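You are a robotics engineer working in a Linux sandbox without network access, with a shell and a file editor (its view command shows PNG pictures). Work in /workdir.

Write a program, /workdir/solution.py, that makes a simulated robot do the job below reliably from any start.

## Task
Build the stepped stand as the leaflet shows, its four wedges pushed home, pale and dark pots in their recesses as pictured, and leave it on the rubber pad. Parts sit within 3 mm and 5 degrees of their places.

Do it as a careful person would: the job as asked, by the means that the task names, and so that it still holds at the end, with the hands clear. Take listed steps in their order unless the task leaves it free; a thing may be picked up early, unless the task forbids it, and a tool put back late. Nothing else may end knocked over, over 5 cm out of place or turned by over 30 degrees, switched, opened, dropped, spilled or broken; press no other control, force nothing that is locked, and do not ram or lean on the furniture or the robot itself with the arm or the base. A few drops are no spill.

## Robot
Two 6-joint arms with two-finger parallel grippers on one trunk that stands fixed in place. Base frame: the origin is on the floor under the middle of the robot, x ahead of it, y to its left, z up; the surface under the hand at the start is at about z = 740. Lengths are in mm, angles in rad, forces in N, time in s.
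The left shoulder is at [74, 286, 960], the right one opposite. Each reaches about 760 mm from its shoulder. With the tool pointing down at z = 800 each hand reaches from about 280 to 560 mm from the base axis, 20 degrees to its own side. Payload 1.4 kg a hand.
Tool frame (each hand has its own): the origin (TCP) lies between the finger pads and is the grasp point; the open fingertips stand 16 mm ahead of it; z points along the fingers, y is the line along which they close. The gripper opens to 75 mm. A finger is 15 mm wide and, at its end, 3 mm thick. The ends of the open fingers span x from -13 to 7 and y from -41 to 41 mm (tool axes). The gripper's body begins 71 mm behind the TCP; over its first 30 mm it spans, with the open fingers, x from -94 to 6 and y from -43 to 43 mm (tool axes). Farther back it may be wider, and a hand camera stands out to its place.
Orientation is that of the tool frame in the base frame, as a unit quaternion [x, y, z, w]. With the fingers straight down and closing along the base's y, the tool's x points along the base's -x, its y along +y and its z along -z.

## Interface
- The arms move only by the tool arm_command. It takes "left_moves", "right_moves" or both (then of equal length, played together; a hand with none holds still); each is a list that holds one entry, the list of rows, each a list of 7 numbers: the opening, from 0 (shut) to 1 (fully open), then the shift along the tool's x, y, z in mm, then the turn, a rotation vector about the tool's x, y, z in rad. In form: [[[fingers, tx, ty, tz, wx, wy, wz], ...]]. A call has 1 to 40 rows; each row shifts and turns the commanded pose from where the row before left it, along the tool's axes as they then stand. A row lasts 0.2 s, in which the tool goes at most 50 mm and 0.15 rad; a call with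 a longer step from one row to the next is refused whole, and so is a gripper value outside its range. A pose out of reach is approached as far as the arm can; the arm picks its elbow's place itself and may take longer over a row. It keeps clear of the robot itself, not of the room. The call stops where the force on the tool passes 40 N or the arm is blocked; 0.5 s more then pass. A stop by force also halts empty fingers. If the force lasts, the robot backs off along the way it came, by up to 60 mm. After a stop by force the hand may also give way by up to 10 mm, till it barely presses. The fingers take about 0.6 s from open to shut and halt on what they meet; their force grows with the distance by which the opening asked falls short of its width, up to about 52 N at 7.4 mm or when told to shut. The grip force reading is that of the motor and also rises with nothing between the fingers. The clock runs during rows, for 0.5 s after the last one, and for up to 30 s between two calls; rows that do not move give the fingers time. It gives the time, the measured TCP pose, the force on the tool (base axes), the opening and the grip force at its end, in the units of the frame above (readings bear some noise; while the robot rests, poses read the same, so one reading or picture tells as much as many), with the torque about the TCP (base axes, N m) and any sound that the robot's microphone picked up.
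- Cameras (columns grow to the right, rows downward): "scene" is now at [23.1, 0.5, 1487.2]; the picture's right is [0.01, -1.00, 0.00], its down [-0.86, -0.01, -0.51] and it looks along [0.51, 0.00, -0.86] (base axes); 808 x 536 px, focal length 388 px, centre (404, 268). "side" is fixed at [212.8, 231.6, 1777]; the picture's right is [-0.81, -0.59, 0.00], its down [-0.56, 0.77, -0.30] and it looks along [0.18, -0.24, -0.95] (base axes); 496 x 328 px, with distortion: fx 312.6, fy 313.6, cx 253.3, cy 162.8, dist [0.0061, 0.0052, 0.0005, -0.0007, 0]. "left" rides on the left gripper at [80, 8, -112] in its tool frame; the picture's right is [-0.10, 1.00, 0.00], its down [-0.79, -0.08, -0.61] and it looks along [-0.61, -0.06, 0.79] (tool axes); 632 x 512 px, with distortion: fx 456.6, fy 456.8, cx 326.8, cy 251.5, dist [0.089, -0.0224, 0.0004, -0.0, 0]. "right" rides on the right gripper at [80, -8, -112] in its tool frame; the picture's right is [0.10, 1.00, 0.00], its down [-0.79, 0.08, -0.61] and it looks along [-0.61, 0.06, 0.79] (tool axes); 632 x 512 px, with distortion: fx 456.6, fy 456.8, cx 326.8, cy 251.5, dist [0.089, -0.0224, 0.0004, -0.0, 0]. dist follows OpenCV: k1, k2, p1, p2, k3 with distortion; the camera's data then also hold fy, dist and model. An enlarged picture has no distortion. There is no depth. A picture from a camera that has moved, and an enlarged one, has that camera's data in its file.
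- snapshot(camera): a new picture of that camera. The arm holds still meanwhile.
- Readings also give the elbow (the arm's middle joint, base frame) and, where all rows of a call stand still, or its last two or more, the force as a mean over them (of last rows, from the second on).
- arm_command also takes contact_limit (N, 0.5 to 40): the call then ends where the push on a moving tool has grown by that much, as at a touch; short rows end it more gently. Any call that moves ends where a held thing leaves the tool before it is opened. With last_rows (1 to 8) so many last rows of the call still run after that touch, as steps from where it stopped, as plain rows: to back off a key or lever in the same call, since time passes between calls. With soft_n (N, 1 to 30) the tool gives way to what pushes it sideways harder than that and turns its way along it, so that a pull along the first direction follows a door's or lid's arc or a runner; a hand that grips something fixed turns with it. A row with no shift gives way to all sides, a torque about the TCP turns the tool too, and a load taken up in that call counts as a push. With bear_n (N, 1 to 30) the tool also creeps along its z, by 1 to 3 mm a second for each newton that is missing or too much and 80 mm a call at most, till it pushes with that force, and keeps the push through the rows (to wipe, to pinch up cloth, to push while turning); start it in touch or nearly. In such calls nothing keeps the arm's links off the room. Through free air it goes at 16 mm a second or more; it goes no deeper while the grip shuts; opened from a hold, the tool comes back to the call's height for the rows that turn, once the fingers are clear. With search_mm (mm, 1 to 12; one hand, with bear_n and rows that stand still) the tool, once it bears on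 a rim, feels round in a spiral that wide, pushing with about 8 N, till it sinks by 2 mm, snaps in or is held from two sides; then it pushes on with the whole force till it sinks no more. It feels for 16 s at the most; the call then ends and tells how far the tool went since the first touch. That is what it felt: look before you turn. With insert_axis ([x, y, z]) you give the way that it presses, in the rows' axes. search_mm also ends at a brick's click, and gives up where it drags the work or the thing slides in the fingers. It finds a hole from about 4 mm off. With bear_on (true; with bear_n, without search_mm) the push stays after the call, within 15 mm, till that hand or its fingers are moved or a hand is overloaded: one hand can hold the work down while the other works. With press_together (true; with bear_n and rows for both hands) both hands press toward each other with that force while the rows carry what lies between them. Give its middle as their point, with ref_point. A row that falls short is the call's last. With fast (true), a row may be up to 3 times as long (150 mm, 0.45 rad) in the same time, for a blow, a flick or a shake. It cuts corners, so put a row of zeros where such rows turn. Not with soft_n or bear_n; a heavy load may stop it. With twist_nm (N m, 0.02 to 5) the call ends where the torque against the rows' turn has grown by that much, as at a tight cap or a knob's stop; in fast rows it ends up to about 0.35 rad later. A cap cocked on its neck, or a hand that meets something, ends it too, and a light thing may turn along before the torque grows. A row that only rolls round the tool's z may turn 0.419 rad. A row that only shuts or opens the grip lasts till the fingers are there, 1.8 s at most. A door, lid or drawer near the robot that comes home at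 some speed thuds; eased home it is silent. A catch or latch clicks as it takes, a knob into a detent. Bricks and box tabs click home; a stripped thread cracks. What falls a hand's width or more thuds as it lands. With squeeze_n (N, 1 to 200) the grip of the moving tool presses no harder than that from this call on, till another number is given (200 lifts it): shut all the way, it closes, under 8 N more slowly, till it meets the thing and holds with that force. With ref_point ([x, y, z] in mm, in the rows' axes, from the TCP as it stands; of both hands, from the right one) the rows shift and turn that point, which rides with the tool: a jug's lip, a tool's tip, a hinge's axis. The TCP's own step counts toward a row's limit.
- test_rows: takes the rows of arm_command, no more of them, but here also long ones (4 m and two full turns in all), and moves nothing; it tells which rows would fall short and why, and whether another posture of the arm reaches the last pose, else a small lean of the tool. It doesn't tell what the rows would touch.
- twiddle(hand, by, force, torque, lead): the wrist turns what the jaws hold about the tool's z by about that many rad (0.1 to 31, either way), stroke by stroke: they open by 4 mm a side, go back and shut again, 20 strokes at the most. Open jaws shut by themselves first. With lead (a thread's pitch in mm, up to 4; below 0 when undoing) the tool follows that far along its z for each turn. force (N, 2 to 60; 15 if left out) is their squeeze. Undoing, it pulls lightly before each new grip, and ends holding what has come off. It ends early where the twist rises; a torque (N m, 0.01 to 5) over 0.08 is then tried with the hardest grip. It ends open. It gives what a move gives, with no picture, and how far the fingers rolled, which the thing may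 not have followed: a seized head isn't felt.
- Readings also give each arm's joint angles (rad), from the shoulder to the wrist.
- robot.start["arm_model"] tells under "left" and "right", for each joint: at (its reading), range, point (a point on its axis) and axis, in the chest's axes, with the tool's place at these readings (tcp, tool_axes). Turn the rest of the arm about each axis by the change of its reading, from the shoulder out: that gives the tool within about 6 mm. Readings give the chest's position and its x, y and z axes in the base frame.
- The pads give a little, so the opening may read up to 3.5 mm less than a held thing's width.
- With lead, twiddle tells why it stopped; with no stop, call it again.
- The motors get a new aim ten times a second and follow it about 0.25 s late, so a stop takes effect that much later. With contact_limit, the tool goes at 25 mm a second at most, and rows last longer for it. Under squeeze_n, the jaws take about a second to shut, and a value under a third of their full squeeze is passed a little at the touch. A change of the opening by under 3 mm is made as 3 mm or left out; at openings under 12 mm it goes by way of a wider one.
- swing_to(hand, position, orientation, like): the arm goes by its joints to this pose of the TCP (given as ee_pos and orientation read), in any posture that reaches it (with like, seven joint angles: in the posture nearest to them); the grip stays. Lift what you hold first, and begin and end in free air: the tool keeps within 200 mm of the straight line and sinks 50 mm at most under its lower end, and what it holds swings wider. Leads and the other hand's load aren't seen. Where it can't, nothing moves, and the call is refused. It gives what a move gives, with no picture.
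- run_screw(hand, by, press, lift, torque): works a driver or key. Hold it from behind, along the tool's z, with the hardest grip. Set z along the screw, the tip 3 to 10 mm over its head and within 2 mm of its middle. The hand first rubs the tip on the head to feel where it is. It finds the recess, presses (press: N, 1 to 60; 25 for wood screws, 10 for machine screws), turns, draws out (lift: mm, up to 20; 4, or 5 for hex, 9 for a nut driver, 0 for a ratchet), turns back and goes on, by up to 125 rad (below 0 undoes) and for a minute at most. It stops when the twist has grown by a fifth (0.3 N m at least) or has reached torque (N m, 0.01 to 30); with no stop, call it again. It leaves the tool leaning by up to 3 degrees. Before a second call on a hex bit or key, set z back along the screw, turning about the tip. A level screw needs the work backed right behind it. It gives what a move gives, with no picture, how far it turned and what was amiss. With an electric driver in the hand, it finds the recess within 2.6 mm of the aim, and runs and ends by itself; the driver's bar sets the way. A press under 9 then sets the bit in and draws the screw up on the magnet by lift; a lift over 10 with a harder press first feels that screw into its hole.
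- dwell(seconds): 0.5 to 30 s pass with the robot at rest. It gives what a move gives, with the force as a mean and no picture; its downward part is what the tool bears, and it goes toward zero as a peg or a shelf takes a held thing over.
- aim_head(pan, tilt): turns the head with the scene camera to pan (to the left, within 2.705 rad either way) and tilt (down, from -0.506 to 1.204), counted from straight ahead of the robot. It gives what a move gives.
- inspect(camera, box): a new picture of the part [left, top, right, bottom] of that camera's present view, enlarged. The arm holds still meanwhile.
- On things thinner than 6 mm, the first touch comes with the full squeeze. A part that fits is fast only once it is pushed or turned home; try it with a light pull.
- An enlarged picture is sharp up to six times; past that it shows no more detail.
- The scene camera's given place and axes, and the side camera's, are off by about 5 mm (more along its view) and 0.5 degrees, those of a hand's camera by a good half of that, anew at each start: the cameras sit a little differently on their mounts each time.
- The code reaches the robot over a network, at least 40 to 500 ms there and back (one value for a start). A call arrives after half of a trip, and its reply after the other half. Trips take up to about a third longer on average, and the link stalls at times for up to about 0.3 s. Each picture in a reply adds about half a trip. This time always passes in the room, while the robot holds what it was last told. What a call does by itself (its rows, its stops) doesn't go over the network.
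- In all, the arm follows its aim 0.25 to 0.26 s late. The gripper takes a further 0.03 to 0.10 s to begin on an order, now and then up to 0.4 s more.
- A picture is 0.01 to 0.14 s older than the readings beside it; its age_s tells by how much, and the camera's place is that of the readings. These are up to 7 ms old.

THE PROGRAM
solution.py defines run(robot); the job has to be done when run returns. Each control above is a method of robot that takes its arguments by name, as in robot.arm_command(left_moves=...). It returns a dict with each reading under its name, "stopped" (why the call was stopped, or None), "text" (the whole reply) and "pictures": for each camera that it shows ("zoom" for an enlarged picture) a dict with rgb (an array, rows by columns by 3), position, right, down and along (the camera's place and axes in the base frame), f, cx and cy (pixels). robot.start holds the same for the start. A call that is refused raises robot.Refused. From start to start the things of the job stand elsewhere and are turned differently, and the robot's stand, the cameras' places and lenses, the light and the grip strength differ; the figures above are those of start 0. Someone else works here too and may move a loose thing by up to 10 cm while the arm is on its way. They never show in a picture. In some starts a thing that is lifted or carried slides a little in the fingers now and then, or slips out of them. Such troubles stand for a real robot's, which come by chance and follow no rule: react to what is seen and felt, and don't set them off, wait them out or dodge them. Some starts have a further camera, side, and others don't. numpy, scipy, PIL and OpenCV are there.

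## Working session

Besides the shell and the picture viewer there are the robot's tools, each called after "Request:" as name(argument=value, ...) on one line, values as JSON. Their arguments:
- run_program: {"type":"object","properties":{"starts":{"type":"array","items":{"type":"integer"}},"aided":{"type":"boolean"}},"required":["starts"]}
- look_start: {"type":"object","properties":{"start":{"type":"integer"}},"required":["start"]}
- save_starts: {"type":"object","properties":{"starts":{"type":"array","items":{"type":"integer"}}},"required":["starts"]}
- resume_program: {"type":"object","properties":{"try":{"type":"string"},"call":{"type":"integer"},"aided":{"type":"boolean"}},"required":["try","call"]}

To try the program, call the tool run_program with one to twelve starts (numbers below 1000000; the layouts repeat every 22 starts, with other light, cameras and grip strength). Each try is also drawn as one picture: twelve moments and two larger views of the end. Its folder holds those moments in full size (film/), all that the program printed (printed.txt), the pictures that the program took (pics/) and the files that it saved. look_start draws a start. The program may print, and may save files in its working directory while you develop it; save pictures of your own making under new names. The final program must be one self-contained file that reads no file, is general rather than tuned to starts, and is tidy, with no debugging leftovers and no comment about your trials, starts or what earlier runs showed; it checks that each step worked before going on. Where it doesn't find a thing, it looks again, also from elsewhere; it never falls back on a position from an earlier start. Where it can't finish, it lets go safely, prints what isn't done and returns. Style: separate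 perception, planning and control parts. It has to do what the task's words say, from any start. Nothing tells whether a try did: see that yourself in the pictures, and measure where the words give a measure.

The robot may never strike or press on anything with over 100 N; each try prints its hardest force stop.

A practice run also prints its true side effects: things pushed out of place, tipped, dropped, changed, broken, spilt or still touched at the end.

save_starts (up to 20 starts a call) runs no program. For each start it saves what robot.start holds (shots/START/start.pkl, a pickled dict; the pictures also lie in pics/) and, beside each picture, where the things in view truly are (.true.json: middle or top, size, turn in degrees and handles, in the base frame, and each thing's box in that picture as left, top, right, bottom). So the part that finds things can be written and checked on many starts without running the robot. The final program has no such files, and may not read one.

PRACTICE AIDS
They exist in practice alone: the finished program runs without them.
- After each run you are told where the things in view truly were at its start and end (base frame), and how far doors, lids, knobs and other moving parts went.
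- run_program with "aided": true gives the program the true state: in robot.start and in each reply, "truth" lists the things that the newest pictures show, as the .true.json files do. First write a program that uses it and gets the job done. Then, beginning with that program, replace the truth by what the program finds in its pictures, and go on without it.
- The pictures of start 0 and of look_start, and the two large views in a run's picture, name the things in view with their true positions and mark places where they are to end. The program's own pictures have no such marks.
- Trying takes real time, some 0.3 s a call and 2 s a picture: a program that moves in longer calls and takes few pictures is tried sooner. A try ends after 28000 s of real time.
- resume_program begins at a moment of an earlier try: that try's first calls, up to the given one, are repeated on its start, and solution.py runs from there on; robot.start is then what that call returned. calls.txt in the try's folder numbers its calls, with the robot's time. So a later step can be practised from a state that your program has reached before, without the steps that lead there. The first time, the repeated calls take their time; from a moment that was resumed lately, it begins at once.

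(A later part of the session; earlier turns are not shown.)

Request:
run_program(starts=[7])

```text
start 7: the program ran to its end; ended at 56 s after 73 calls; force stops 0; side effects: none; picture: runs/003_start7/film.png
truly, at the start (base frame, mm): rubber pad top [415.0, 0.0, 744.0], turned -90.0 degrees; stepped side board middle [399.0, -179.0, 847.0], turned 0.0 degrees; stepped side board middle [399.0, -231.0, 847.0], turned 0.0 degrees; tenoned stretcher middle [567.0, 265.0, 746.0], turned -90.0 degrees; tenoned stretcher middle [621.0, 272.0, 746.0], turned -93.0 degrees; wedge middle [570.0, -259.0, 765.0], turned 0.0 degrees; wedge middle [570.0, -293.0, 765.0], turned 0.0 degrees; wedge middle [570.0, -327.0, 765.0], turned 0.0 degrees; wedge middle [570.0, -361.0, 765.0], turned 0.0 degrees; step shelf middle [315.0, 262.0, 745.0], turned -90.0 degrees; pale little pot middle [307.0, -285.0, 768.0], turned -104.0 degrees; dark little pot middle [319.0, -389.0, 768.0], turned -15.0 degrees; step shelf middle [403.0, 262.0, 745.0], turned -90.0 degrees; dark little pot middle [389.0, -309.0, 768.0], turned -79.0 degrees; pale little pot middle [571.0, -187.0, 768.0], turned 27.0 degrees; step shelf middle [485.0, 274.0, 745.0], turned -94.0 degrees
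truly, at the end (base frame, mm): rubber pad top [415.0, 0.0, 744.0], turned -90.0 degrees; stepped side board middle [399.0, -179.0, 847.0], turned 0.0 degrees; stepped side board middle [399.0, -231.0, 847.0], turned 0.0 degrees; tenoned stretcher middle [567.0, 265.0, 746.0], turned -90.0 degrees; tenoned stretcher middle [621.0, 272.0, 746.0], turned -93.0 degrees; wedge middle [570.0, -259.0, 765.0], turned 0.0 degrees; wedge middle [570.0, -293.0, 765.0], turned 0.0 degrees; wedge middle [570.0, -327.0, 765.0], turned 0.0 degrees; wedge middle [570.0, -361.0, 765.0], turned 0.0 degrees; step shelf middle [315.0, 262.0, 745.0], turned -90.0 degrees; pale little pot middle [307.0, -285.0, 768.0], turned -104.0 degrees; dark little pot middle [319.0, -389.0, 768.0], turned -15.0 degrees; step shelf middle [403.0, 262.0, 745.0], turned -90.0 degrees; dark little pot middle [389.0, -309.0, 768.0], turned -79.0 degrees; pale little pot middle [571.0, -187.0, 768.0], turned 27.0 degrees; step shelf middle [485.0, 274.0, 745.0], turned -94.0 degrees
3, 0.45, 0.0, 1.4, 1.304, 1.578, 0.023] [-0.2, 0.4, -0.8] 74.9 None []
taken dict_keys(['stopped', 'text', 'taken', 'pictures'])
wall 0.573958158493042
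1.72 times; it has an f, cx and cy of its own dict_keys(['stopped', 'text', '1.72 times; it has an f, cx and cy of its own', 'pictures'])
wall 0.5180718898773193
{'position': array([ 321.7,  299.2, 1060.5]), 'right': array([0.0977, 0.9952, 0.006 ]), 'down': array([ 0.7946, -0.0816,  0.6016]), 'along': array([ 0.5993, -0.054 , -0.7987]), 'f': 786.4, 'cx': 444.5, 'cy': 257.9, 'age_s': 0.033, 'rgb': (511, 632, 3)}
{'stopped': None, 'text': 'left hand would fall short: row 1 (row 1: joint 4 at its end (1 is at the shoulder); short by 224.0 mm and 0.0 rad; no clear posture reaches the last pose from here)', 'left hand would fall short': 'row 1 (row 1: joint 4 at its end (1 is at the shoulder); short by 224.0 mm and 0.0 rad; no clear posture reaches the last pose from here)', 'pictures': {}}
t: 54.4
left_ee_pos: [400.2, 292.5, 947.9]
left_orientation: [0.0, 1.0, 0.004, -0.006]
left_ft_force: [-0.3, 1.4, -1.3]
left_mean force: [-0.09, 0.07, -0.31]
left_ft_torque: [0.0, 0.03, 0.0]
left_opening: 74.9
left_finger_force: 0.0
left_joint angles: [0.023, 0.45, 0.0, 1.398, 1.304, 1.578, 0.023]
left_elbow: [195.0, 297.2, 1197.9]
right_ee_pos: [283.4, -274.1, 954.1]
right_orientation: [0.001, 1.0, 0.002, -0.002]
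right_ft_force: [-0.4, -0.3, 0.6]
right_mean force: [-0.09, -0.02, -0.06]
right_ft_torque: [0.0, 0.02, 0.01]
right_opening: 74.9
right_finger_force: 0.1
right_joint angles: [0.094, -0.003, 0.0, 1.934, 1.215, 1.567, 0.096]
right_elbow: [79.0, -298.2, 1224.0]
chest position: [0.1, -0.0, 960.0]
chest axes: [[1.0, 0.0, 0.0], [0.0, 1.0, 0.0], [0.0, 0.0, 1.0]]
head pan, tilt: [-0.021, 1.049]
t: 55.6
left_ee_pos: [400.2, 292.4, 947.9]
left_orientation: [0.0, 1.0, 0.004, -0.005]
left_ft_force: [-0.4, 0.3, 0.8]
left_ft_torque: [-0.05, -0.02, -0.02]
left_opening: 74.9
left_finger_force: 0.0
left_joint angles: [0.023, 0.45, 0.0, 1.398, 1.304, 1.578, 0.023]
left_elbow: [195.0, 297.2, 1197.9]
right_ee_pos: [283.4, -274.1, 954.1]
right_orientation: [0.001, 1.0, 0.002, -0.002]
right_ft_force: [0.0, -0.4, 0.1]
right_ft_torque: [0.02, -0.01, 0.0]
right_opening: 74.9
right_finger_force: 0.0
right_joint angles: [0.094, -0.003, 0.0, 1.934, 1.215, 1.567, 0.096]
right_elbow: [79.0, -298.2, 1224.0]
chest position: [0.1, -0.0, 960.0]
chest axes: [[1.0, 0.0, 0.0], [0.0, 1.0, 0.0], [0.0, 0.0, 1.0]]
head pan, tilt: [0.199, 1.1] dict_keys([])
```

```bash
cd /workdir; ls runs runs/*/pics | head -40; cat runs/003*/printed.txt | cut -c1-260
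```

```text
runs:
002_start7
003_start7

runs/002_start7/pics:
000_left.json
000_left.png
000_right.json
000_right.png
000_scene.json
000_scene.png
000_side.json
000_side.png
001_zoom.json
001_zoom.png
002_zoom.json
002_zoom.png
003_zoom.json
003_zoom.png
004_zoom.json
004_zoom.png
005_zoom.json
005_zoom.png
006_zoom.json
006_zoom.png
007_zoom.json
007_zoom.png
008_zoom.json
008_zoom.png
009_zoom.json
009_zoom.png

runs/003_start7/pics:
000_left.json
000_left.png
000_right.json
000_right.png
000_scene.json
000_scene.png
000_side.json
/workdir/runs/003_start7 ['Refused', 'start']
start 0.0 [300.6, 392.3, 952.0] [-0.001, 1.0, 0.006, -0.004] [-0.307, 0.112, 0.0, 1.82, 1.213, 1.585, -0.305] [0.2, -0.4, -0.2] 74.9 None ['scene', 'right', 'left', 'side']
t: 0.8
left_ee_pos: [300.5, 392.4, 952.0]
left_orientation: [-0.001, 1.0, 0.006, -0.004]
left_ft_force: [0.8, -0.4, 0.3]
left_mean force: [-0.11, -0.07, 0.0]
left_ft_torque: [-0.01, 0.01, 0.02]
left_opening: 74.9
left_finger_force: 0.1
left_joint angles: [-0.307, 0.112, 0.0, 1.82, 1.213, 1.585, -0.305]
left_elbow: [107.0, 315.1, 1222.2]
right_ee_pos: [283.5, -274.1, 954.1]
right_orientation: [0.001, 1.0, 0.002, -0.002]
right_ft_force: [-0.6, -0.8, -0.8]
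right_mean force: [0.24, -0.38, 0.11]
right_ft_torque: [0.01, 0.03, 0.05]
right_opening: 74.9
right_finger_force: 0.1
right_joint angles: [0.094, -0.003, 0.0, 1.934, 1.215, 1.567, 0.096]
right_elbow: [79.0, -298.2, 1224.0]
left joints allow a turn about the tool's z of: [1.745, -2.443]
chest position: [0.1, -0.0, 960.0]
chest axes: [[1.0, 0.0, 0.0], [0.0, 1.0, 0.0], [0.0, 0.0, 1.0]]
head pan, tilt: [-0.021, 1.049]
dict_keys(['stopped', 'text', 't', 'left_ee_pos', 'left_orientation', 'left_ft_force', 'left_mean force', 'left_ft_torque', 'left_opening', 'left_finger_force', 'left_joint angles', 'left_elbow', 'right_ee_pos', 'right_orientation', 'right_ft_force', 'right_me
wall 0.48576807975769043
zero 0.8 [300.5, 392.4, 952.0] [-0.001, 1.0, 0.006, -0.004] [-0.307, 0.112, 0.0, 1.82, 1.213, 1.585, -0.305] [0.8, -0.4, 0.3] 74.9 None []
zero 1.5 [300.5, 392.4, 952.0] [-0.001, 1.0, 0.006, -0.004] [-0.307, 0.112, 0.0, 1.82, 1.213, 1.585, -0.305] [1.0, 0.2, -0.1] 74.9 None []
zero 2.3 [300.5, 392.4, 952.0] [-0.001, 1.0, 0.006, -0.004] [-0.307, 0.112, 0.0, 1.82, 1.213, 1.585, -0.305] [0.0, 0.1, -0.2] 74.9 None []
zero 3.0 [300.5, 392.4, 952.0] [-0.001, 1.0, 0.006, -0.004] [-0.307, 0.112, 0.0, 1.82, 1.213, 1.585, -0.305] [0.2, 0.2, 0.2] 74.9 None []
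fwd 4.6 [397.5, 290.5, 950.8] [0.001, 1.0, 0.004, -0.003] [0.028, 0.433, 0.0, 1.414, 1.3, 1.578, 0.026] [-3.2, 0.8, -1.6] 74.9 None []
wall 0.9459903240203857
zero 5.3 [397.7, 290.7, 950.9] [0.001, 1.0, 0.004, -0.002] [0.028, 0.431, 0.0, 1.414, 1.3, 1.578, 0.026] [-0.7, 0.2, -0.3] 74.9 None []
zero 6.1 [397.7, 290.7, 950.9] [0.001, 1.0, 0.004, -0.002] [0.028, 0.431, 0.0, 1.414, 1.3, 1.578, 0.026] [-1.6, 0.1, -1.0] 74.9 None []
zero 6.9 [397.7, 290.7, 950.9] [0.001, 1.0, 0.004, -0.002] [0.028, 0.431, 0.0, 1.414, 1.3, 1.578, 0.026] [-0.3, 1.3, 0.0] 74.9 None []
x1 7.6 [401.0, 291.1, 951.3] [0.0, 1.0, 0.004, -0.002] [0.026, 0.447, 0.0, 1.393, 1.307, 1.578, 0.026] [-1.6, 0.6, -0.4] 74.9 None []
x1 8.4 [402.3, 291.3, 950.7] [0.0, 1.0, 0.004, -0.003] [0.026, 0.454, 0.0, 1.382, 1.311, 1.578, 0.026] [-0.5, 0.2, -0.4] 74.9 None []
x1 9.2 [405.5, 291.8, 951.2] [-0.001, 1.0, 0.004, -0.001] [0.024, 0.464, 0.0, 1.367, 1.314, 1.578, 0.026] [-1.1, 0.5, 1.0] 74.9 None []
x1 9.9 [407.4, 291.4, 950.5] [0.0, 1.0, 0.004, -0.002] [0.024, 0.473, 0.0, 1.356, 1.318, 1.578, 0.026] [-3.5, -1.1, -0.2] 74.9 None []
x1 10.7 [409.9, 291.6, 950.4] [-0.001, 1.0, 0.004, -0.002] [0.024, 0.482, 0.0, 1.342, 1.321, 1.578, 0.024] [0.6, -0.1, 0.9] 74.9 None []
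x1 11.6 [411.7, 290.9, 950.6] [0.0, 1.0, 0.003, -0.003] [0.026, 0.492, 0.0, 1.325, 1.328, 1.578, 0.024] [-3.8, -0.8, -1.3] 74.9 None []
x1 12.3 [414.1, 291.7, 950.4] [-0.001, 1.0, 0.003, -0.002] [0.023, 0.501, 0.0, 1.312, 1.33, 1.578, 0.024] [-1.5, 0.1, -1.0] 74.9 None []
x1 13.1 [416.1, 291.5, 951.1] [0.0, 1.0, 0.003, -0.002] [0.024, 0.51, 0.0, 1.299, 1.337, 1.578, 0.024] [-2.1, -0.3, -0.6] 74.9 None []
x1 13.8 [418.1, 292.3, 950.8] [-0.001, 1.0, 0.003, -0.003] [0.023, 0.52, 0.0, 1.283, 1.344, 1.578, 0.024] [-4.6, 0.4, -1.4] 74.9 None []
x1 14.6 [420.5, 291.6, 951.0] [0.0, 1.0, 0.004, -0.001] [0.024, 0.527, 0.0, 1.271, 1.346, 1.578, 0.024] [-0.8, 0.1, 0.7] 74.9 None []
x-1 15.3 [419.7, 291.6, 950.0] [0.0, 1.0, 0.004, -0.003] [0.023, 0.527, 0.0, 1.278, 1.344, 1.578, 0.024] [1.8, 0.0, 0.5] 74.9 None []
x-1 16.1 [417.3, 291.5, 948.5] [0.0, 1.0, 0.004, -0.006] [0.024, 0.524, 0.0, 1.288, 1.342, 1.578, 0.024] [1.3, 0.6, 0.6] 74.9 None []
x-1 16.9 [414.7, 291.9, 948.2] [-0.001, 1.0, 0.003, -0.006] [0.023, 0.513, 0.0, 1.307, 1.335, 1.578, 0.024] [2.7, -0.4, 1.6] 74.9 None []
x-1 17.6 [412.8, 291.8, 948.8] [0.0, 1.0, 0.004, -0.006] [0.023, 0.504, 0.0, 1.318, 1.333, 1.578, 0.024] [0.7, -0.1, 1.2] 74.9 None []
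x-1 18.4 [411.3, 291.9, 948.6] [0.0, 1.0, 0.004, -0.006] [0.023, 0.497, 0.0, 1.326, 1.328, 1.578, 0.024] [1.4, 0.1, 0.5] 74.9 None []
x-1 19.1 [408.3, 292.1, 948.7] [0.0, 1.0, 0.004, -0.006] [0.024, 0.485, 0.0, 1.344, 1.325, 1.578, 0.024] [1.4, 0.2, 0.0] 74.9 None []
x-1 19.9 [407.0, 291.7, 948.6] [0.0, 1.0, 0.004, -0.006] [0.024, 0.48, 0.0, 1.354, 1.321, 1.578, 0.024] [0.9, -0.3, 0.4] 74.9 None []
x-1 20.6 [405.0, 291.8, 949.5] [0.0, 1.0, 0.004, -0.006] [0.024, 0.471, 0.0, 1.365, 1.319, 1.578, 0.024] [1.4, -0.3, 0.1] 74.9 None []
x-1 21.4 [403.0, 291.9, 949.2] [0.0, 1.0, 0.004, -0.006] [0.024, 0.463, 0.0, 1.377, 1.314, 1.578, 0.024] [1.1, -0.2, 0.7] 74.9 None []
x-1 22.1 [400.8, 291.7, 949.0] [0.0, 1.0, 0.004, -0.006] [0.024, 0.454, 0.0, 1.391, 1.309, 1.578, 0.024] [1.3, 0.1, 1.4] 74.9 None []
y1 22.9 [400.8, 293.1, 948.8] [-0.001, 1.0, 0.003, -0.006] [0.021, 0.454, 0.0, 1.393, 1.309, 1.578, 0.023] [2.1, 0.0, -0.2] 74.9 None []
y1 23.7 [400.6, 294.4, 948.6] [-0.001, 1.0, 0.003, -0.007] [0.017, 0.454, 0.0, 1.393, 1.307, 1.578, 0.019] [1.2, -1.1, -0.3] 74.9 None []
y1 24.4 [400.3, 297.1, 948.1] [-0.002, 1.0, 0.003, -0.007] [0.01, 0.454, 0.0, 1.396, 1.307, 1.578, 0.012] [-1.1, -0.8, -0.6] 74.9 None []
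y1 25.2 [400.4, 299.5, 947.9] [-0.002, 1.0, 0.003, -0.007] [0.003, 0.454, 0.0, 1.396, 1.307, 1.578, 0.007] [-1.2, 0.0, -0.6] 74.9 None []
y1 25.9 [400.5, 301.0, 947.9] [-0.002, 1.0, 0.003, -0.007] [0.0, 0.454, 0.0, 1.396, 1.306, 1.578, 0.003] [0.8, 0.5, -0.2] 74.9 None []
y1 26.7 [399.8, 303.1, 948.2] [-0.001, 1.0, 0.003, -0.008] [-0.005, 0.454, 0.0, 1.396, 1.309, 1.578, -0.002] [0.3, 0.4, -1.1] 74.9 None []
y1 27.4 [399.7, 305.5, 948.9] [-0.001, 1.0, 0.004, -0.007] [-0.01, 0.45, 0.0, 1.396, 1.309, 1.58, -0.009] [3.1, -0.2, -0.5] 74.9 None []
y1 28.2 [400.5, 306.7, 948.6] [-0.001, 1.0, 0.004, -0.006] [-0.014, 0.452, 0.0, 1.396, 1.306, 1.58, -0.012] [-0.1, -1.1, -0.8] 74.9 None []
y1 29.0 [401.2, 309.6, 949.6] [-0.001, 1.0, 0.004, -0.004] [-0.021, 0.45, 0.0, 1.393, 1.306, 1.58, -0.019] [2.0, -0.8, -0.1] 74.9 None []
y1 29.7 [400.7, 310.9, 949.4] [-0.002, 1.0, 0.004, -0.005] [-0.026, 0.452, 0.0, 1.393, 1.307, 1.58, -0.023] [0.1, 0.1, -0.2] 74.9 None []
y-1 30.5 [400.4, 310.2, 949.5] [-0.001, 1.0, 0.004, -0.006] [-0.023, 0.452, 0.0, 1.393, 1.309, 1.58, -0.021] [-0.2, -0.5, 0.7] 74.9 None []
y-1 31.2 [400.5, 309.4, 949.3] [-0.001, 1.0, 0.004, -0.005] [-0.021, 0.452, 0.0, 1.393, 1.307, 1.58, -0.019] [1.7, -0.2, -0.4] 74.9 None []
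y-1 32.0 [400.6, 307.5, 949.3] [0.0, 1.0, 0.004, -0.005] [-0.016, 0.452, 0.0, 1.393, 1.307, 1.58, -0.016] [0.7, -1.1, 0.9] 74.9 None []
y-1 32.8 [400.5, 305.3, 949.1] [0.0, 1.0, 0.004, -0.005] [-0.01, 0.452, 0.0, 1.393, 1.307, 1.58, -0.01] [0.1, 0.9, -0.1] 74.9 None []
y-1 33.5 [400.4, 303.5, 949.4] [0.0, 1.0, 0.004, -0.006] [-0.005, 0.452, 0.0, 1.393, 1.309, 1.58, -0.005] [0.1, 0.4, -0.1] 74.9 None []
y-1 34.3 [400.5, 301.5, 949.3] [0.0, 1.0, 0.004, -0.006] [0.0, 0.452, 0.0, 1.393, 1.309, 1.578, 0.0] [-0.5, -0.5, -0.8] 74.9 None []
y-1 35.0 [400.6, 299.7, 949.2] [0.0, 1.0, 0.004, -0.006] [0.005, 0.452, 0.0, 1.393, 1.309, 1.578, 0.005] [-0.5, -0.1, -0.9] 74.9 None []
y-1 35.8 [400.5, 297.7, 949.3] [0.0, 1.0, 0.004, -0.006] [0.009, 0.452, 0.0, 1.393, 1.309, 1.578, 0.01] [-0.2, 1.1, -0.3] 74.9 None []
y-1 36.5 [400.4, 294.8, 949.5] [0.0, 1.0, 0.004, -0.005] [0.016, 0.452, 0.0, 1.393, 1.309, 1.578, 0.017] [-1.0, -0.4, -0.7] 74.9 None []
y-1 37.3 [400.4, 292.8, 949.2] [0.0, 1.0, 0.004, -0.005] [0.021, 0.452, 0.0, 1.393, 1.309, 1.578, 0.021] [-1.3, 0.1, -0.3] 74.9 None []
z1 38.0 [400.9, 292.8, 948.0] [0.0, 1.0, 0.003, -0.004] [0.023, 0.452, 0.0, 1.398, 1.302, 1.578, 0.021] [0.5, 0.1, 0.0] 74.9 None []
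z1 38.8 [400.8, 292.9, 945.8] [0.0, 1.0, 0.003, -0.004] [0.021, 0.452, 0.0, 1.407, 1.293, 1.578, 0.021] [1.8, 0.2, 0.2] 74.9 None []
z1 39.6 [400.9, 293.2, 944.6] [0.0, 1.0, 0.003, -0.004] [0.023, 0.452, 0.0, 1.41, 1.288, 1.578, 0.021] [0.0, -0.6, 0.3] 74.9 None []
z1 40.3 [400.9, 293.0, 942.7] [0.0, 1.0, 0.003, -0.004] [0.023, 0.452, 0.0, 1.419, 1.279, 1.578, 0.021] [0.4, 0.9, 1.0] 74.9 None []
z1 41.1 [401.3, 292.5, 940.5] [0.0, 1.0, 0.003, -0.003] [0.023, 0.452, 0.0, 1.426, 1.271, 1.578, 0.021] [0.3, 0.5, 0.8] 74.9 None []
z1 41.9 [401.7, 292.5, 939.1] [0.0, 1.0, 0.003, -0.003] [0.023, 0.452, 0.0, 1.431, 1.262, 1.578, 0.023] [0.3, 0.0, 1.5] 74.9 None []
z1 42.6 [401.0, 292.9, 935.8] [0.0, 1.0, 0.003, -0.004] [0.021, 0.452, 0.0, 1.445, 1.251, 1.578, 0.023] [-0.2, 0.7, 0.2] 74.9 None []
z1 43.4 [400.8, 292.6, 934.6] [0.0, 1.0, 0.004, -0.003] [0.023, 0.452, 0.0, 1.45, 1.246, 1.578, 0.023] [-0.1, 0.6, -0.6] 74.9 None []
z1 44.2 [401.0, 293.4, 933.8] [-0.001, 1.0, 0.004, -0.003] [0.021, 0.452, 0.0, 1.454, 1.241, 1.578, 0.021] [3.4, -0.9, 0.5] 74.9 None []
z1 44.9 [400.2, 292.5, 931.4] [0.0, 1.0, 0.003, -0.004] [0.023, 0.452, 0.0, 1.463, 1.234, 1.578, 0.023] [1.2, 0.9, -0.1] 74.9 None []
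z-1 45.7 [399.8, 292.8, 931.7] [0.0, 1.0, 0.003, -0.005] [0.023, 0.452, 0.0, 1.463, 1.237, 1.578, 0.023] [-0.4, 0.0, 0.9] 74.9 None []
z-1 46.4 [399.7, 292.4, 932.6] [0.0, 1.0, 0.003, -0.006] [0.023, 0.452, 0.0, 1.459, 1.243, 1.578, 0.023] [-0.8, 0.7, -1.5] 74.9 None []
z-1 47.2 [400.2, 292.5, 934.3] [0.0, 1.0, 0.003, -0.004] [0.023, 0.452, 0.0, 1.452, 1.248, 1.578, 0.023] [-0.4, -0.1, 0.5] 74.9 None []
z-1 47.9 [400.3, 292.6, 936.5] [0.0, 1.0, 0.003, -0.004] [0.023, 0.452, 0.0, 1.442, 1.257, 1.578, 0.023] [-1.7, -0.1, -0.4] 74.9 None []
z-1 48.7 [400.6, 292.5, 938.8] [0.0, 1.0, 0.003, -0.004] [0.023, 0.452, 0.0, 1.433, 1.265, 1.578, 0.023] [-0.6, 0.0, -1.1] 74.9 None []
z-1 49.5 [400.0, 292.5, 940.1] [0.0, 1.0, 0.003, -0.005] [0.023, 0.452, 0.0, 1.429, 1.272, 1.578, 0.023] [-1.2, 0.5, -0.7] 74.9 None []
z-1 50.2 [400.3, 292.5, 942.1] [0.0, 1.0, 0.003, -0.005] [0.023, 0.452, 0.0, 1.421, 1.279, 1.578, 0.023] [-2.8, -0.2, -1.0] 74.9 None []
z-1 51.0 [400.0, 292.5, 943.8] [0.0, 1.0, 0.003, -0.006] [0.023, 0.452, 0.0, 1.415, 1.288, 1.578, 0.023] [-0.5, 0.3, -0.2] 74.9 None []
z-1 51.7 [399.6, 292.6, 945.1] [0.0, 1.0, 0.004, -0.007] [0.023, 0.45, 0.0, 1.41, 1.293, 1.578, 0.023] [0.3, 0.0, -1.2] 74.9 None []
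z-1 52.5 [400.1, 292.5, 947.9] [0.0, 1.0, 0.004, -0.006] [0.023, 0.45, 0.0, 1.4, 1.304, 1.578, 0.023] [-0.2, 0.4, -0.8] 74.9 None []
taken dict_keys(['stopped', 'text', 'taken', 'pictures'])
wall 0.573958158493042
1.72 times; it has an f, cx and cy of its own dict_keys(['stopped', 'text', '1.72 times; it has an f, cx and cy of its own', 'pictures'])
wall 0.5180718898773193
{'position': array([ 321.7,  299.2, 1060.5]), 'right': array([0.0977, 0.9952, 0.006 ]), 'down': array([ 0.7946, -0.0816,  0.6016]), 'along': array([ 0.5993, -0.054 , -0.7987]), 'f': 786.4, 'cx': 444.5, 'cy': 257.9, 'age_s': 0.033, 'rgb': (511, 632, 3)}
{'stopped': None, 'text': 'left hand would fall short: row 1 (row 1: joint 4 at its end (1 is at the shoulder); short by 224.0 mm and 0.0 rad; no clear posture reaches the last pose from here)', 'left hand would fall short': 'row 1 (row 1: joint 4 at its end (
t: 54.4
left_ee_pos: [400.2, 292.5, 947.9]
left_orientation: [0.0, 1.0, 0.004, -0.006]
left_ft_force: [-0.3, 1.4, -1.3]
left_mean force: [-0.09, 0.07, -0.31]
left_ft_torque: [0.0, 0.03, 0.0]
left_opening: 74.9
left_finger_force: 0.0
left_joint angles: [0.023, 0.45, 0.0, 1.398, 1.304, 1.578, 0.023]
left_elbow: [195.0, 297.2, 1197.9]
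right_ee_pos: [283.4, -274.1, 954.1]
right_orientation: [0.001, 1.0, 0.002, -0.002]
right_ft_force: [-0.4, -0.3, 0.6]
right_mean force: [-0.09, -0.02, -0.06]
right_ft_torque: [0.0, 0.02, 0.01]
right_opening: 74.9
right_finger_force: 0.1
right_joint angles: [0.094, -0.003, 0.0, 1.934, 1.215, 1.567, 0.096]
right_elbow: [79.0, -298.2, 1224.0]
chest position: [0.1, -0.0, 960.0]
chest axes: [[1.0, 0.0, 0.0], [0.0, 1.0, 0.0], [0.0, 0.0, 1.0]]
head pan, tilt: [-0.021, 1.049]
t: 55.6
left_ee_pos: [400.2, 292.4, 947.9]
left_orientation: [0.0, 1.0, 0.004, -0.005]
left_ft_force: [-0.4, 0.3, 0.8]
left_ft_torque: [-0.05, -0.02, -0.02]
left_opening: 74.9
left_finger_force: 0.0
left_joint angles: [0.023, 0.45, 0.0, 1.398, 1.304, 1.578, 0.023]
left_elbow: [195.0, 297.2, 1197.9]
right_ee_pos: [283.4, -274.1, 954.1]
right_orientation: [0.001, 1.0, 0.002, -0.002]
right_ft_force: [0.0, -0.4, 0.1]
right_ft_torque: [0.02, -0.01, 0.0]
right_opening: 74.9
right_finger_force: 0.0
right_joint angles: [0.094, -0.003, 0.0, 1.934, 1.215, 1.567, 0.096]
right_elbow: [79.0, -298.2, 1224.0]
chest position: [0.1, -0.0, 960.0]
chest axes: [[1.0, 0.0, 0.0], [0.0, 1.0, 0.0], [0.0, 0.0, 1.0]]
head pan, tilt: [0.199, 1.1] dict_keys([])
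```

```bash
mkdir -p /workdir/src /workdir/exp /workdir/tools; cd /workdir; cat > src/a_geom.py <<'EOF'
import math

import cv2
import numpy as np
from scipy.spatial.transform import Rotation

X, Y, Z = np.eye(3)


def unit(v):
    v = np.asarray(v, float)
    return v / np.linalg.norm(v)


def rot(v):
    """Rotation matrix of a rotation vector."""
    return cv2.Rodrigues(np.asarray(v, float))[0]


def rotvec(R):
    return Rotation.from_matrix(R[:3, :3]).as_rotvec()


def pose(p=(0, 0, 0), R=None):
    T = np.eye(4)
    T[:3, 3] = p
    if R is not None:
        T[:3, :3] = R
    return T


def inv(T):
    R = T[:3, :3].T
    return pose(-R @ T[:3, 3], R)


def apply(T, points):
    return np.asarray(points, float) @ T[:3, :3].T + T[:3, 3]


def shifted(T, d):
    """The pose moved by d in the outer frame."""
    return pose(T[:3, 3] + np.asarray(d, float), T[:3, :3])


def turned(T, w, about):
    """The pose turned by the rotation vector w about a point, both in the outer frame."""
    R = rot(w)
    return pose(about + R @ (T[:3, 3] - about), R @ T[:3, :3])


def gap(A, B):
    """Shift and turn, in the outer frame, that take pose A to pose B."""
    return B[:3, 3] - A[:3, 3], rotvec(B[:3, :3] @ A[:3, :3].T)


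def between(A, B, s):
    d, w = gap(A, B)
    return pose(A[:3, 3] + s * d, rot(s * w) @ A[:3, :3])


def yaw_of(T):
    return math.atan2(T[1, 0], T[0, 0])


def wrap(a, period=2 * math.pi):
    return (a + period / 2) % period - period / 2
EOF
cat > exp/lib0.py <<'EOF'
DOWN = np.array([[-1., 0, 0], [0, 1, 0], [0, 0, -1]])
def tool(p, yaw=0, lean=(0, 0)):
    """degrees; lean: fingers lean towards +x, +y"""
    l = np.radians(lean)
    return pose(p, rot([l[1], -l[0], 0]) @ rot([0, 0, np.radians(yaw)]) @ DOWN)
def read_pose(r, h):
    return pose(r[h + "_ee_pos"], Rotation.from_quat(r[h + "_orientation"]).as_matrix())
class Bot:
    def __init__(s, robot):
        s.robot = robot; s.r = robot.start
        s.cmd = {h: read_pose(s.r, h) for h in ("left", "right")}
        s.grip = {h: (1.0 if s.r[h + "_opening"] > 70 else 0.0) for h in ("left", "right")}
        s.log = []
    def T(s, h): return read_pose(s.r, h)
    def go(s, h, T, grip=None, step=30, turn=0.12, **kw):
        if grip is not None: s.grip[h] = grip
        A = s.cmd[h]; d, w = gap(A, T)
        n = max(1, int(np.ceil(max(np.linalg.norm(d) / step, np.linalg.norm(w) / turn))))
        rows = []; P = A
        for i in range(1, n + 1):
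            Q = between(A, T, i / n); D = inv(P) @ Q; P = Q
            rows.append([s.grip[h], *map(float, D[:3, 3]), *map(float, rotvec(D))])
        for i in range(0, n, 40):
            s.r = s.robot.arm_command(**{h + "_moves": [rows[i:i + 40]]}, **kw)
        s.cmd[h] = T
        if s.r["stopped"]:
            print("STOP", s.r["stopped"]); s.cmd[h] = s.T(h)
        d, w = gap(T, s.T(h))
        extra = [l for l in s.r["text"].split("\n") if not l.startswith(("t:", "left_", "right_", "chest", "head", "left joints", "right joints"))]
        print(h, np.round(T[:3, 3]), "err", np.round(d, 1), np.round(np.degrees(w), 1), "q", s.r[h + "_joint angles"], "F", s.r[h + "_ft_force"], "open", s.r[h + "_opening"], extra)
        return s.r
    def shot(s, cam, box=None, tag=""):
        r = s.robot.inspect(camera=cam, box=[int(b) for b in box]) if box is not None else s.robot.snapshot(camera=cam)
        p = dict(list(r["pictures"].values())[0]); rgb = p.pop("rgb")
        s.log.append(dict(cam=cam, tag=tag, pic=p, r={k: v for k, v in s.r.items() if k != "pictures"}, truth=r.get("truth")))
        cv2.imwrite("s%03d.png" % (len(s.log) - 1), rgb[..., ::-1])
        import pickle; pickle.dump(s.log, open("log.pkl", "wb"))
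        p = dict(p); p["rgb"] = rgb
        return p
EOF
cat > exp/e1.py <<'EOF'
def run(robot):
    b = Bot(robot)
    b.go("right", tool((250, -420, 1050)))
    b.go("left", tool((250, 480, 1050)))
    b.shot("scene")
    for box in ([230,175,365,265], [215,250,350,340], [330,170,465,260], [325,245,460,335], [455,160,590,250], [465,245,600,335]):
        b.shot("scene", box)
    # left hand: flat parts
    for T in (tool((420, 262, 860)), tool((520, 262, 860), 0, (15, 0)), tool((520, 160, 830), 0, (20, 0)), tool((480, 30, 860), 0, (30, 0))):
        b.go("left", T); b.shot("left")
    b.go("left", tool((400, 100, 900), -90, (0, -20))); b.shot("left")
    b.go("left", tool((400, 30, 830), -90, (0, -35))); b.shot("left")
    b.go("left", tool((340, -60, 830), -90, (0, -35))); b.shot("left")
    b.go("left", tool((450, -40, 870), -90, (0, -40))); b.shot("left")
    b.go("left", tool((400, 100, 950), -45))
    b.go("left", tool((250, 480, 1050)))
    b.go("right", tool((400, -330, 1000)))
    for T in (tool((400, -340, 880)), tool((520, -330, 860), 0, (10, 0)), tool((520, -350, 850), 60, (10, 0))):
        b.go("right", T); b.shot("right")
    b.go("right", tool((400, -330, 1000)))
    for g in (0.66, 0.33, 0.16, 0.0):
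        b.go("right", b.cmd["right"], grip=g); b.go("right", b.cmd["right"]); b.shot("right")
EOF
cat src/a_geom.py exp/lib0.py exp/e1.py > solution.py
```

```text
(no output)
```

Request:
run_program(starts=[7], aided=true)

```text
start 7: the program ran to its end; ended at 43 s after 47 calls; force stops 0; side effects: none; picture: runs/004_start7/film.png
truly, at the start (base frame, mm): rubber pad top [415.0, 0.0, 744.0], turned -90.0 degrees; stepped side board middle [399.0, -179.0, 847.0], turned 0.0 degrees; stepped side board middle [399.0, -231.0, 847.0], turned 0.0 degrees; tenoned stretcher middle [567.0, 265.0, 746.0], turned -90.0 degrees; tenoned stretcher middle [621.0, 272.0, 746.0], turned -93.0 degrees; wedge middle [570.0, -259.0, 765.0], turned 0.0 degrees; wedge middle [570.0, -293.0, 765.0], turned 0.0 degrees; wedge middle [570.0, -327.0, 765.0], turned 0.0 degrees; wedge middle [570.0, -361.0, 765.0], turned 0.0 degrees; step shelf middle [315.0, 262.0, 745.0], turned -90.0 degrees; pale little pot middle [307.0, -285.0, 768.0], turned -104.0 degrees; dark little pot middle [319.0, -389.0, 768.0], turned -15.0 degrees; step shelf middle [403.0, 262.0, 745.0], turned -90.0 degrees; dark little pot middle [389.0, -309.0, 768.0], turned -79.0 degrees; pale little pot middle [571.0, -187.0, 768.0], turned 27.0 degrees; step shelf middle [485.0, 274.0, 745.0], turned -94.0 degrees
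truly, at the end (base frame, mm): rubber pad top [415.0, 0.0, 744.0], turned -90.0 degrees; stepped side board middle [399.0, -179.0, 847.0], turned 0.0 degrees; stepped side board middle [393.0, -231.0, 848.0], turned 0.0 degrees; tenoned stretcher middle [567.0, 265.0, 746.0], turned -90.0 degrees; tenoned stretcher middle [621.0, 272.0, 746.0], turned -93.0 degrees; wedge middle [570.0, -259.0, 765.0], turned 0.0 degrees; wedge middle [570.0, -293.0, 765.0], turned 0.0 degrees; wedge middle [570.0, -327.0, 765.0], turned 0.0 degrees; wedge middle [570.0, -361.0, 765.0], turned 0.0 degrees; step shelf middle [315.0, 262.0, 745.0], turned -90.0 degrees; pale little pot middle [307.0, -285.0, 768.0], turned -104.0 degrees; dark little pot middle [319.0, -389.0, 768.0], turned -15.0 degrees; step shelf middle [403.0, 262.0, 745.0], turned -90.0 degrees; dark little pot middle [389.0, -309.0, 768.0], turned -79.0 degrees; pale little pot middle [571.0, -187.0, 768.0], turned 27.0 degrees; step shelf middle [485.0, 274.0, 745.0], turned -94.0 degrees
 -0. ] q [0.831, 0.628, 0.0, 1.728, 0.314, 1.178, -0.646] F [-1.6, 1.8, 0.3] open 74.9 []
left [450. -40. 870.] err [  6.8 -11.1 -14.9] [ 0.4 -0.4  0.2] q [0.614, 0.796, 0.0, 1.283, 0.613, 1.026, -0.827] F [-4.1, 2.9, -0.6] open 74.9 []
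left [400. 100. 950.] err [  7.1 -11.6 -14.7] [-0.  -0.1 -0. ] q [0.571, 0.738, 0.0, 0.991, 1.41, 1.573, -0.216] F [-4.2, 2.1, -2.1] open 74.9 []
left [ 250.  480. 1050.] err [  6.7 -11.8 -15.3] [ 0.6 -0.6  0. ] q [-0.607, 0.089, 0.0, 1.511, 1.527, 1.574, -0.607] F [-0.6, 0.3, 0.6] open 74.9 []
right [ 400. -330. 1000.] err [  2.8  21.  -14. ] [ 0.5 -0.1  0.1] q [-0.026, 0.456, 0.0, 1.239, 1.445, 1.562, -0.028] F [-4.3, 0.1, -1.7] open 74.9 []
right [ 400. -340.  880.] err [  6.5  20.8 -12.5] [ 0.5 -0.5 -0.2] q [-0.052, 0.515, 0.0, 1.625, 0.993, 1.562, -0.049] F [2.1, -0.4, 0.6] open 74.9 []
right [ 520. -330.  860.] err [  4.7  17.7 -11.4] [-0.  -0.1  0.2] q [-0.024, 0.845, 0.0, 1.136, 0.984, 1.567, -0.028] F [-5.9, 0.3, 0.3] open 74.9 []
right [ 520. -350.  850.] err [ 10.9  18.4 -12.9] [ 0.  -1.2 -0.6] q [0.014, 0.775, 0.0, 1.325, 0.848, 1.576, -1.021] F [0.5, 0.1, 0.4] open 74.9 []
right [ 400. -330. 1000.] err [  4.1  21.1 -14.4] [-0.2  0.   0.1] q [-0.021, 0.463, 0.0, 1.23, 1.449, 1.574, -0.023] F [-3.8, 0.2, -1.3] open 74.9 []
right [ 400. -330. 1000.] err [  3.7  21.2 -13.9] [-0.3  0.1  0.2] q [-0.019, 0.463, 0.0, 1.229, 1.452, 1.576, -0.023] F [0.4, 0.9, -0.2] open 49.9 []
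right [ 400. -330. 1000.] err [  3.7  21.2 -13.9] [-0.3  0.1  0.2] q [-0.019, 0.463, 0.0, 1.229, 1.452, 1.576, -0.023] F [-0.1, -0.1, -1.2] open 49.9 []
right [ 400. -330. 1000.] err [  4.2  21.3 -14.3] [-0.3 -0.2  0.2] q [-0.019, 0.457, 0.0, 1.236, 1.443, 1.576, -0.024] F [-0.1, -0.2, 0.6] open 25.0 []
right [ 400. -330. 1000.] err [  4.2  21.3 -14.3] [-0.3 -0.2  0.2] q [-0.019, 0.457, 0.0, 1.236, 1.443, 1.576, -0.024] F [0.6, 0.3, 0.1] open 25.0 []
right [ 400. -330. 1000.] err [  3.8  21.5 -14. ] [-0.3 -0.1  0.2] q [-0.019, 0.459, 0.0, 1.234, 1.447, 1.576, -0.024] F [-1.0, 0.7, -1.1] open 12.0 []
right [ 400. -330. 1000.] err [  3.8  21.5 -14. ] [-0.3 -0.1  0.2] q [-0.019, 0.459, 0.0, 1.234, 1.447, 1.576, -0.024] F [-1.1, -0.3, -0.5] open 12.0 []
right [ 400. -330. 1000.] err [  3.4  21.2 -13.7] [-0.3  0.   0.2] q [-0.019, 0.459, 0.0, 1.234, 1.449, 1.576, -0.024] F [0.5, 0.2, -0.8] open 0.0 []
right [ 400. -330. 1000.] err [  3.4  21.2 -13.7] [-0.3  0.   0.2] q [-0.019, 0.459, 0.0, 1.234, 1.449, 1.576, -0.024] F [-0.9, -0.4, -0.4] open 0.0 []
```

```bash
cd /workdir; head -4 runs/004_start7/printed.txt | cut -c1-400; cat > tools/mont.py <<'EOF'
import sys, cv2, numpy as np
def mont(ims, out, cols=2, scale=1.0, gain=1.0):
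    ims=[cv2.imread(i) if isinstance(i,str) else i for i in ims]
    ims=[cv2.resize(i,None,fx=scale,fy=scale,interpolation=cv2.INTER_AREA if scale<1 else cv2.INTER_CUBIC) for i in ims]
    H=max(i.shape[0] for i in ims); W=max(i.shape[1] for i in ims)
    rows=(len(ims)+cols-1)//cols
    o=np.zeros((rows*H,cols*W,3),np.uint8)
    for k,i in enumerate(ims):
        o[k//cols*H:k//cols*H+i.shape[0],k%cols*W:k%cols*W+i.shape[1]]=i
    if gain!=1: o=np.clip(255*(o/255.)**(1/gain),0,255).astype(np.uint8)
    cv2.imwrite(out,o)
if __name__=="__main__":
    mont(sys.argv[5:],sys.argv[1],int(sys.argv[2]),float(sys.argv[3]),float(sys.argv[4]))
EOF
cd runs/004_start7; python3 ../../tools/mont.py ../../pics/a.png 3 0.85 1.0 s007.png s008.png s009.png s010.png s011.png s012.png s013.png s014.png s015.png;  python3 ../../tools/mont.py ../../pics/b.png 3 0.85 1.3 s016.png s017.png s018.png s019.png s020.png s021.png
```

```text
right [ 250. -420. 1050.] err [  7.5  39.1 -18.5] [ 4.2 -0.3  0.2] q [-0.368, -0.031, 0.0, 1.653, 1.541, 1.501, -0.372] F [2.3, 7.9, -1.6] open 74.4 ['right hand out of reach, approached as far as the arm can: row 6 (row 6: joint 4 at its end (1 is at the shoulder); short by 24.0 mm and 0.0 rad)']
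left [ 250.  480. 1050.] err [  5.8 -11.4 -16.6] [0.3 0.2 0.3] q [-0.609, 0.098, 0.0, 1.511, 1.532, 1.58, -0.604] F [-0.9, -1.3, -1.4] open 74.9 ['left hand out of reach, approached as far as the arm can: row 5 (row 5: joint 4 at its end (1 is at the shoulder); short by 20.0 mm and 0.0 rad)']
left [420. 262. 860.] err [  6.9 -12.1 -12.9] [-0.3  0.   0.1] q [0.119, 0.634, 0.0, 1.522, 0.984, 1.566, 0.122] F [-4.1, -0.5, 0.4] open 74.9 []
left [520. 262. 860.] err [  5.9 -11.9 -12. ] [ 0.  -0.2 -0.2] q [0.108, 0.766, 0.0, 1.281, 0.833, 1.599, 0.101] F [2.9, -0.5, 0.4] open 74.9 []
```

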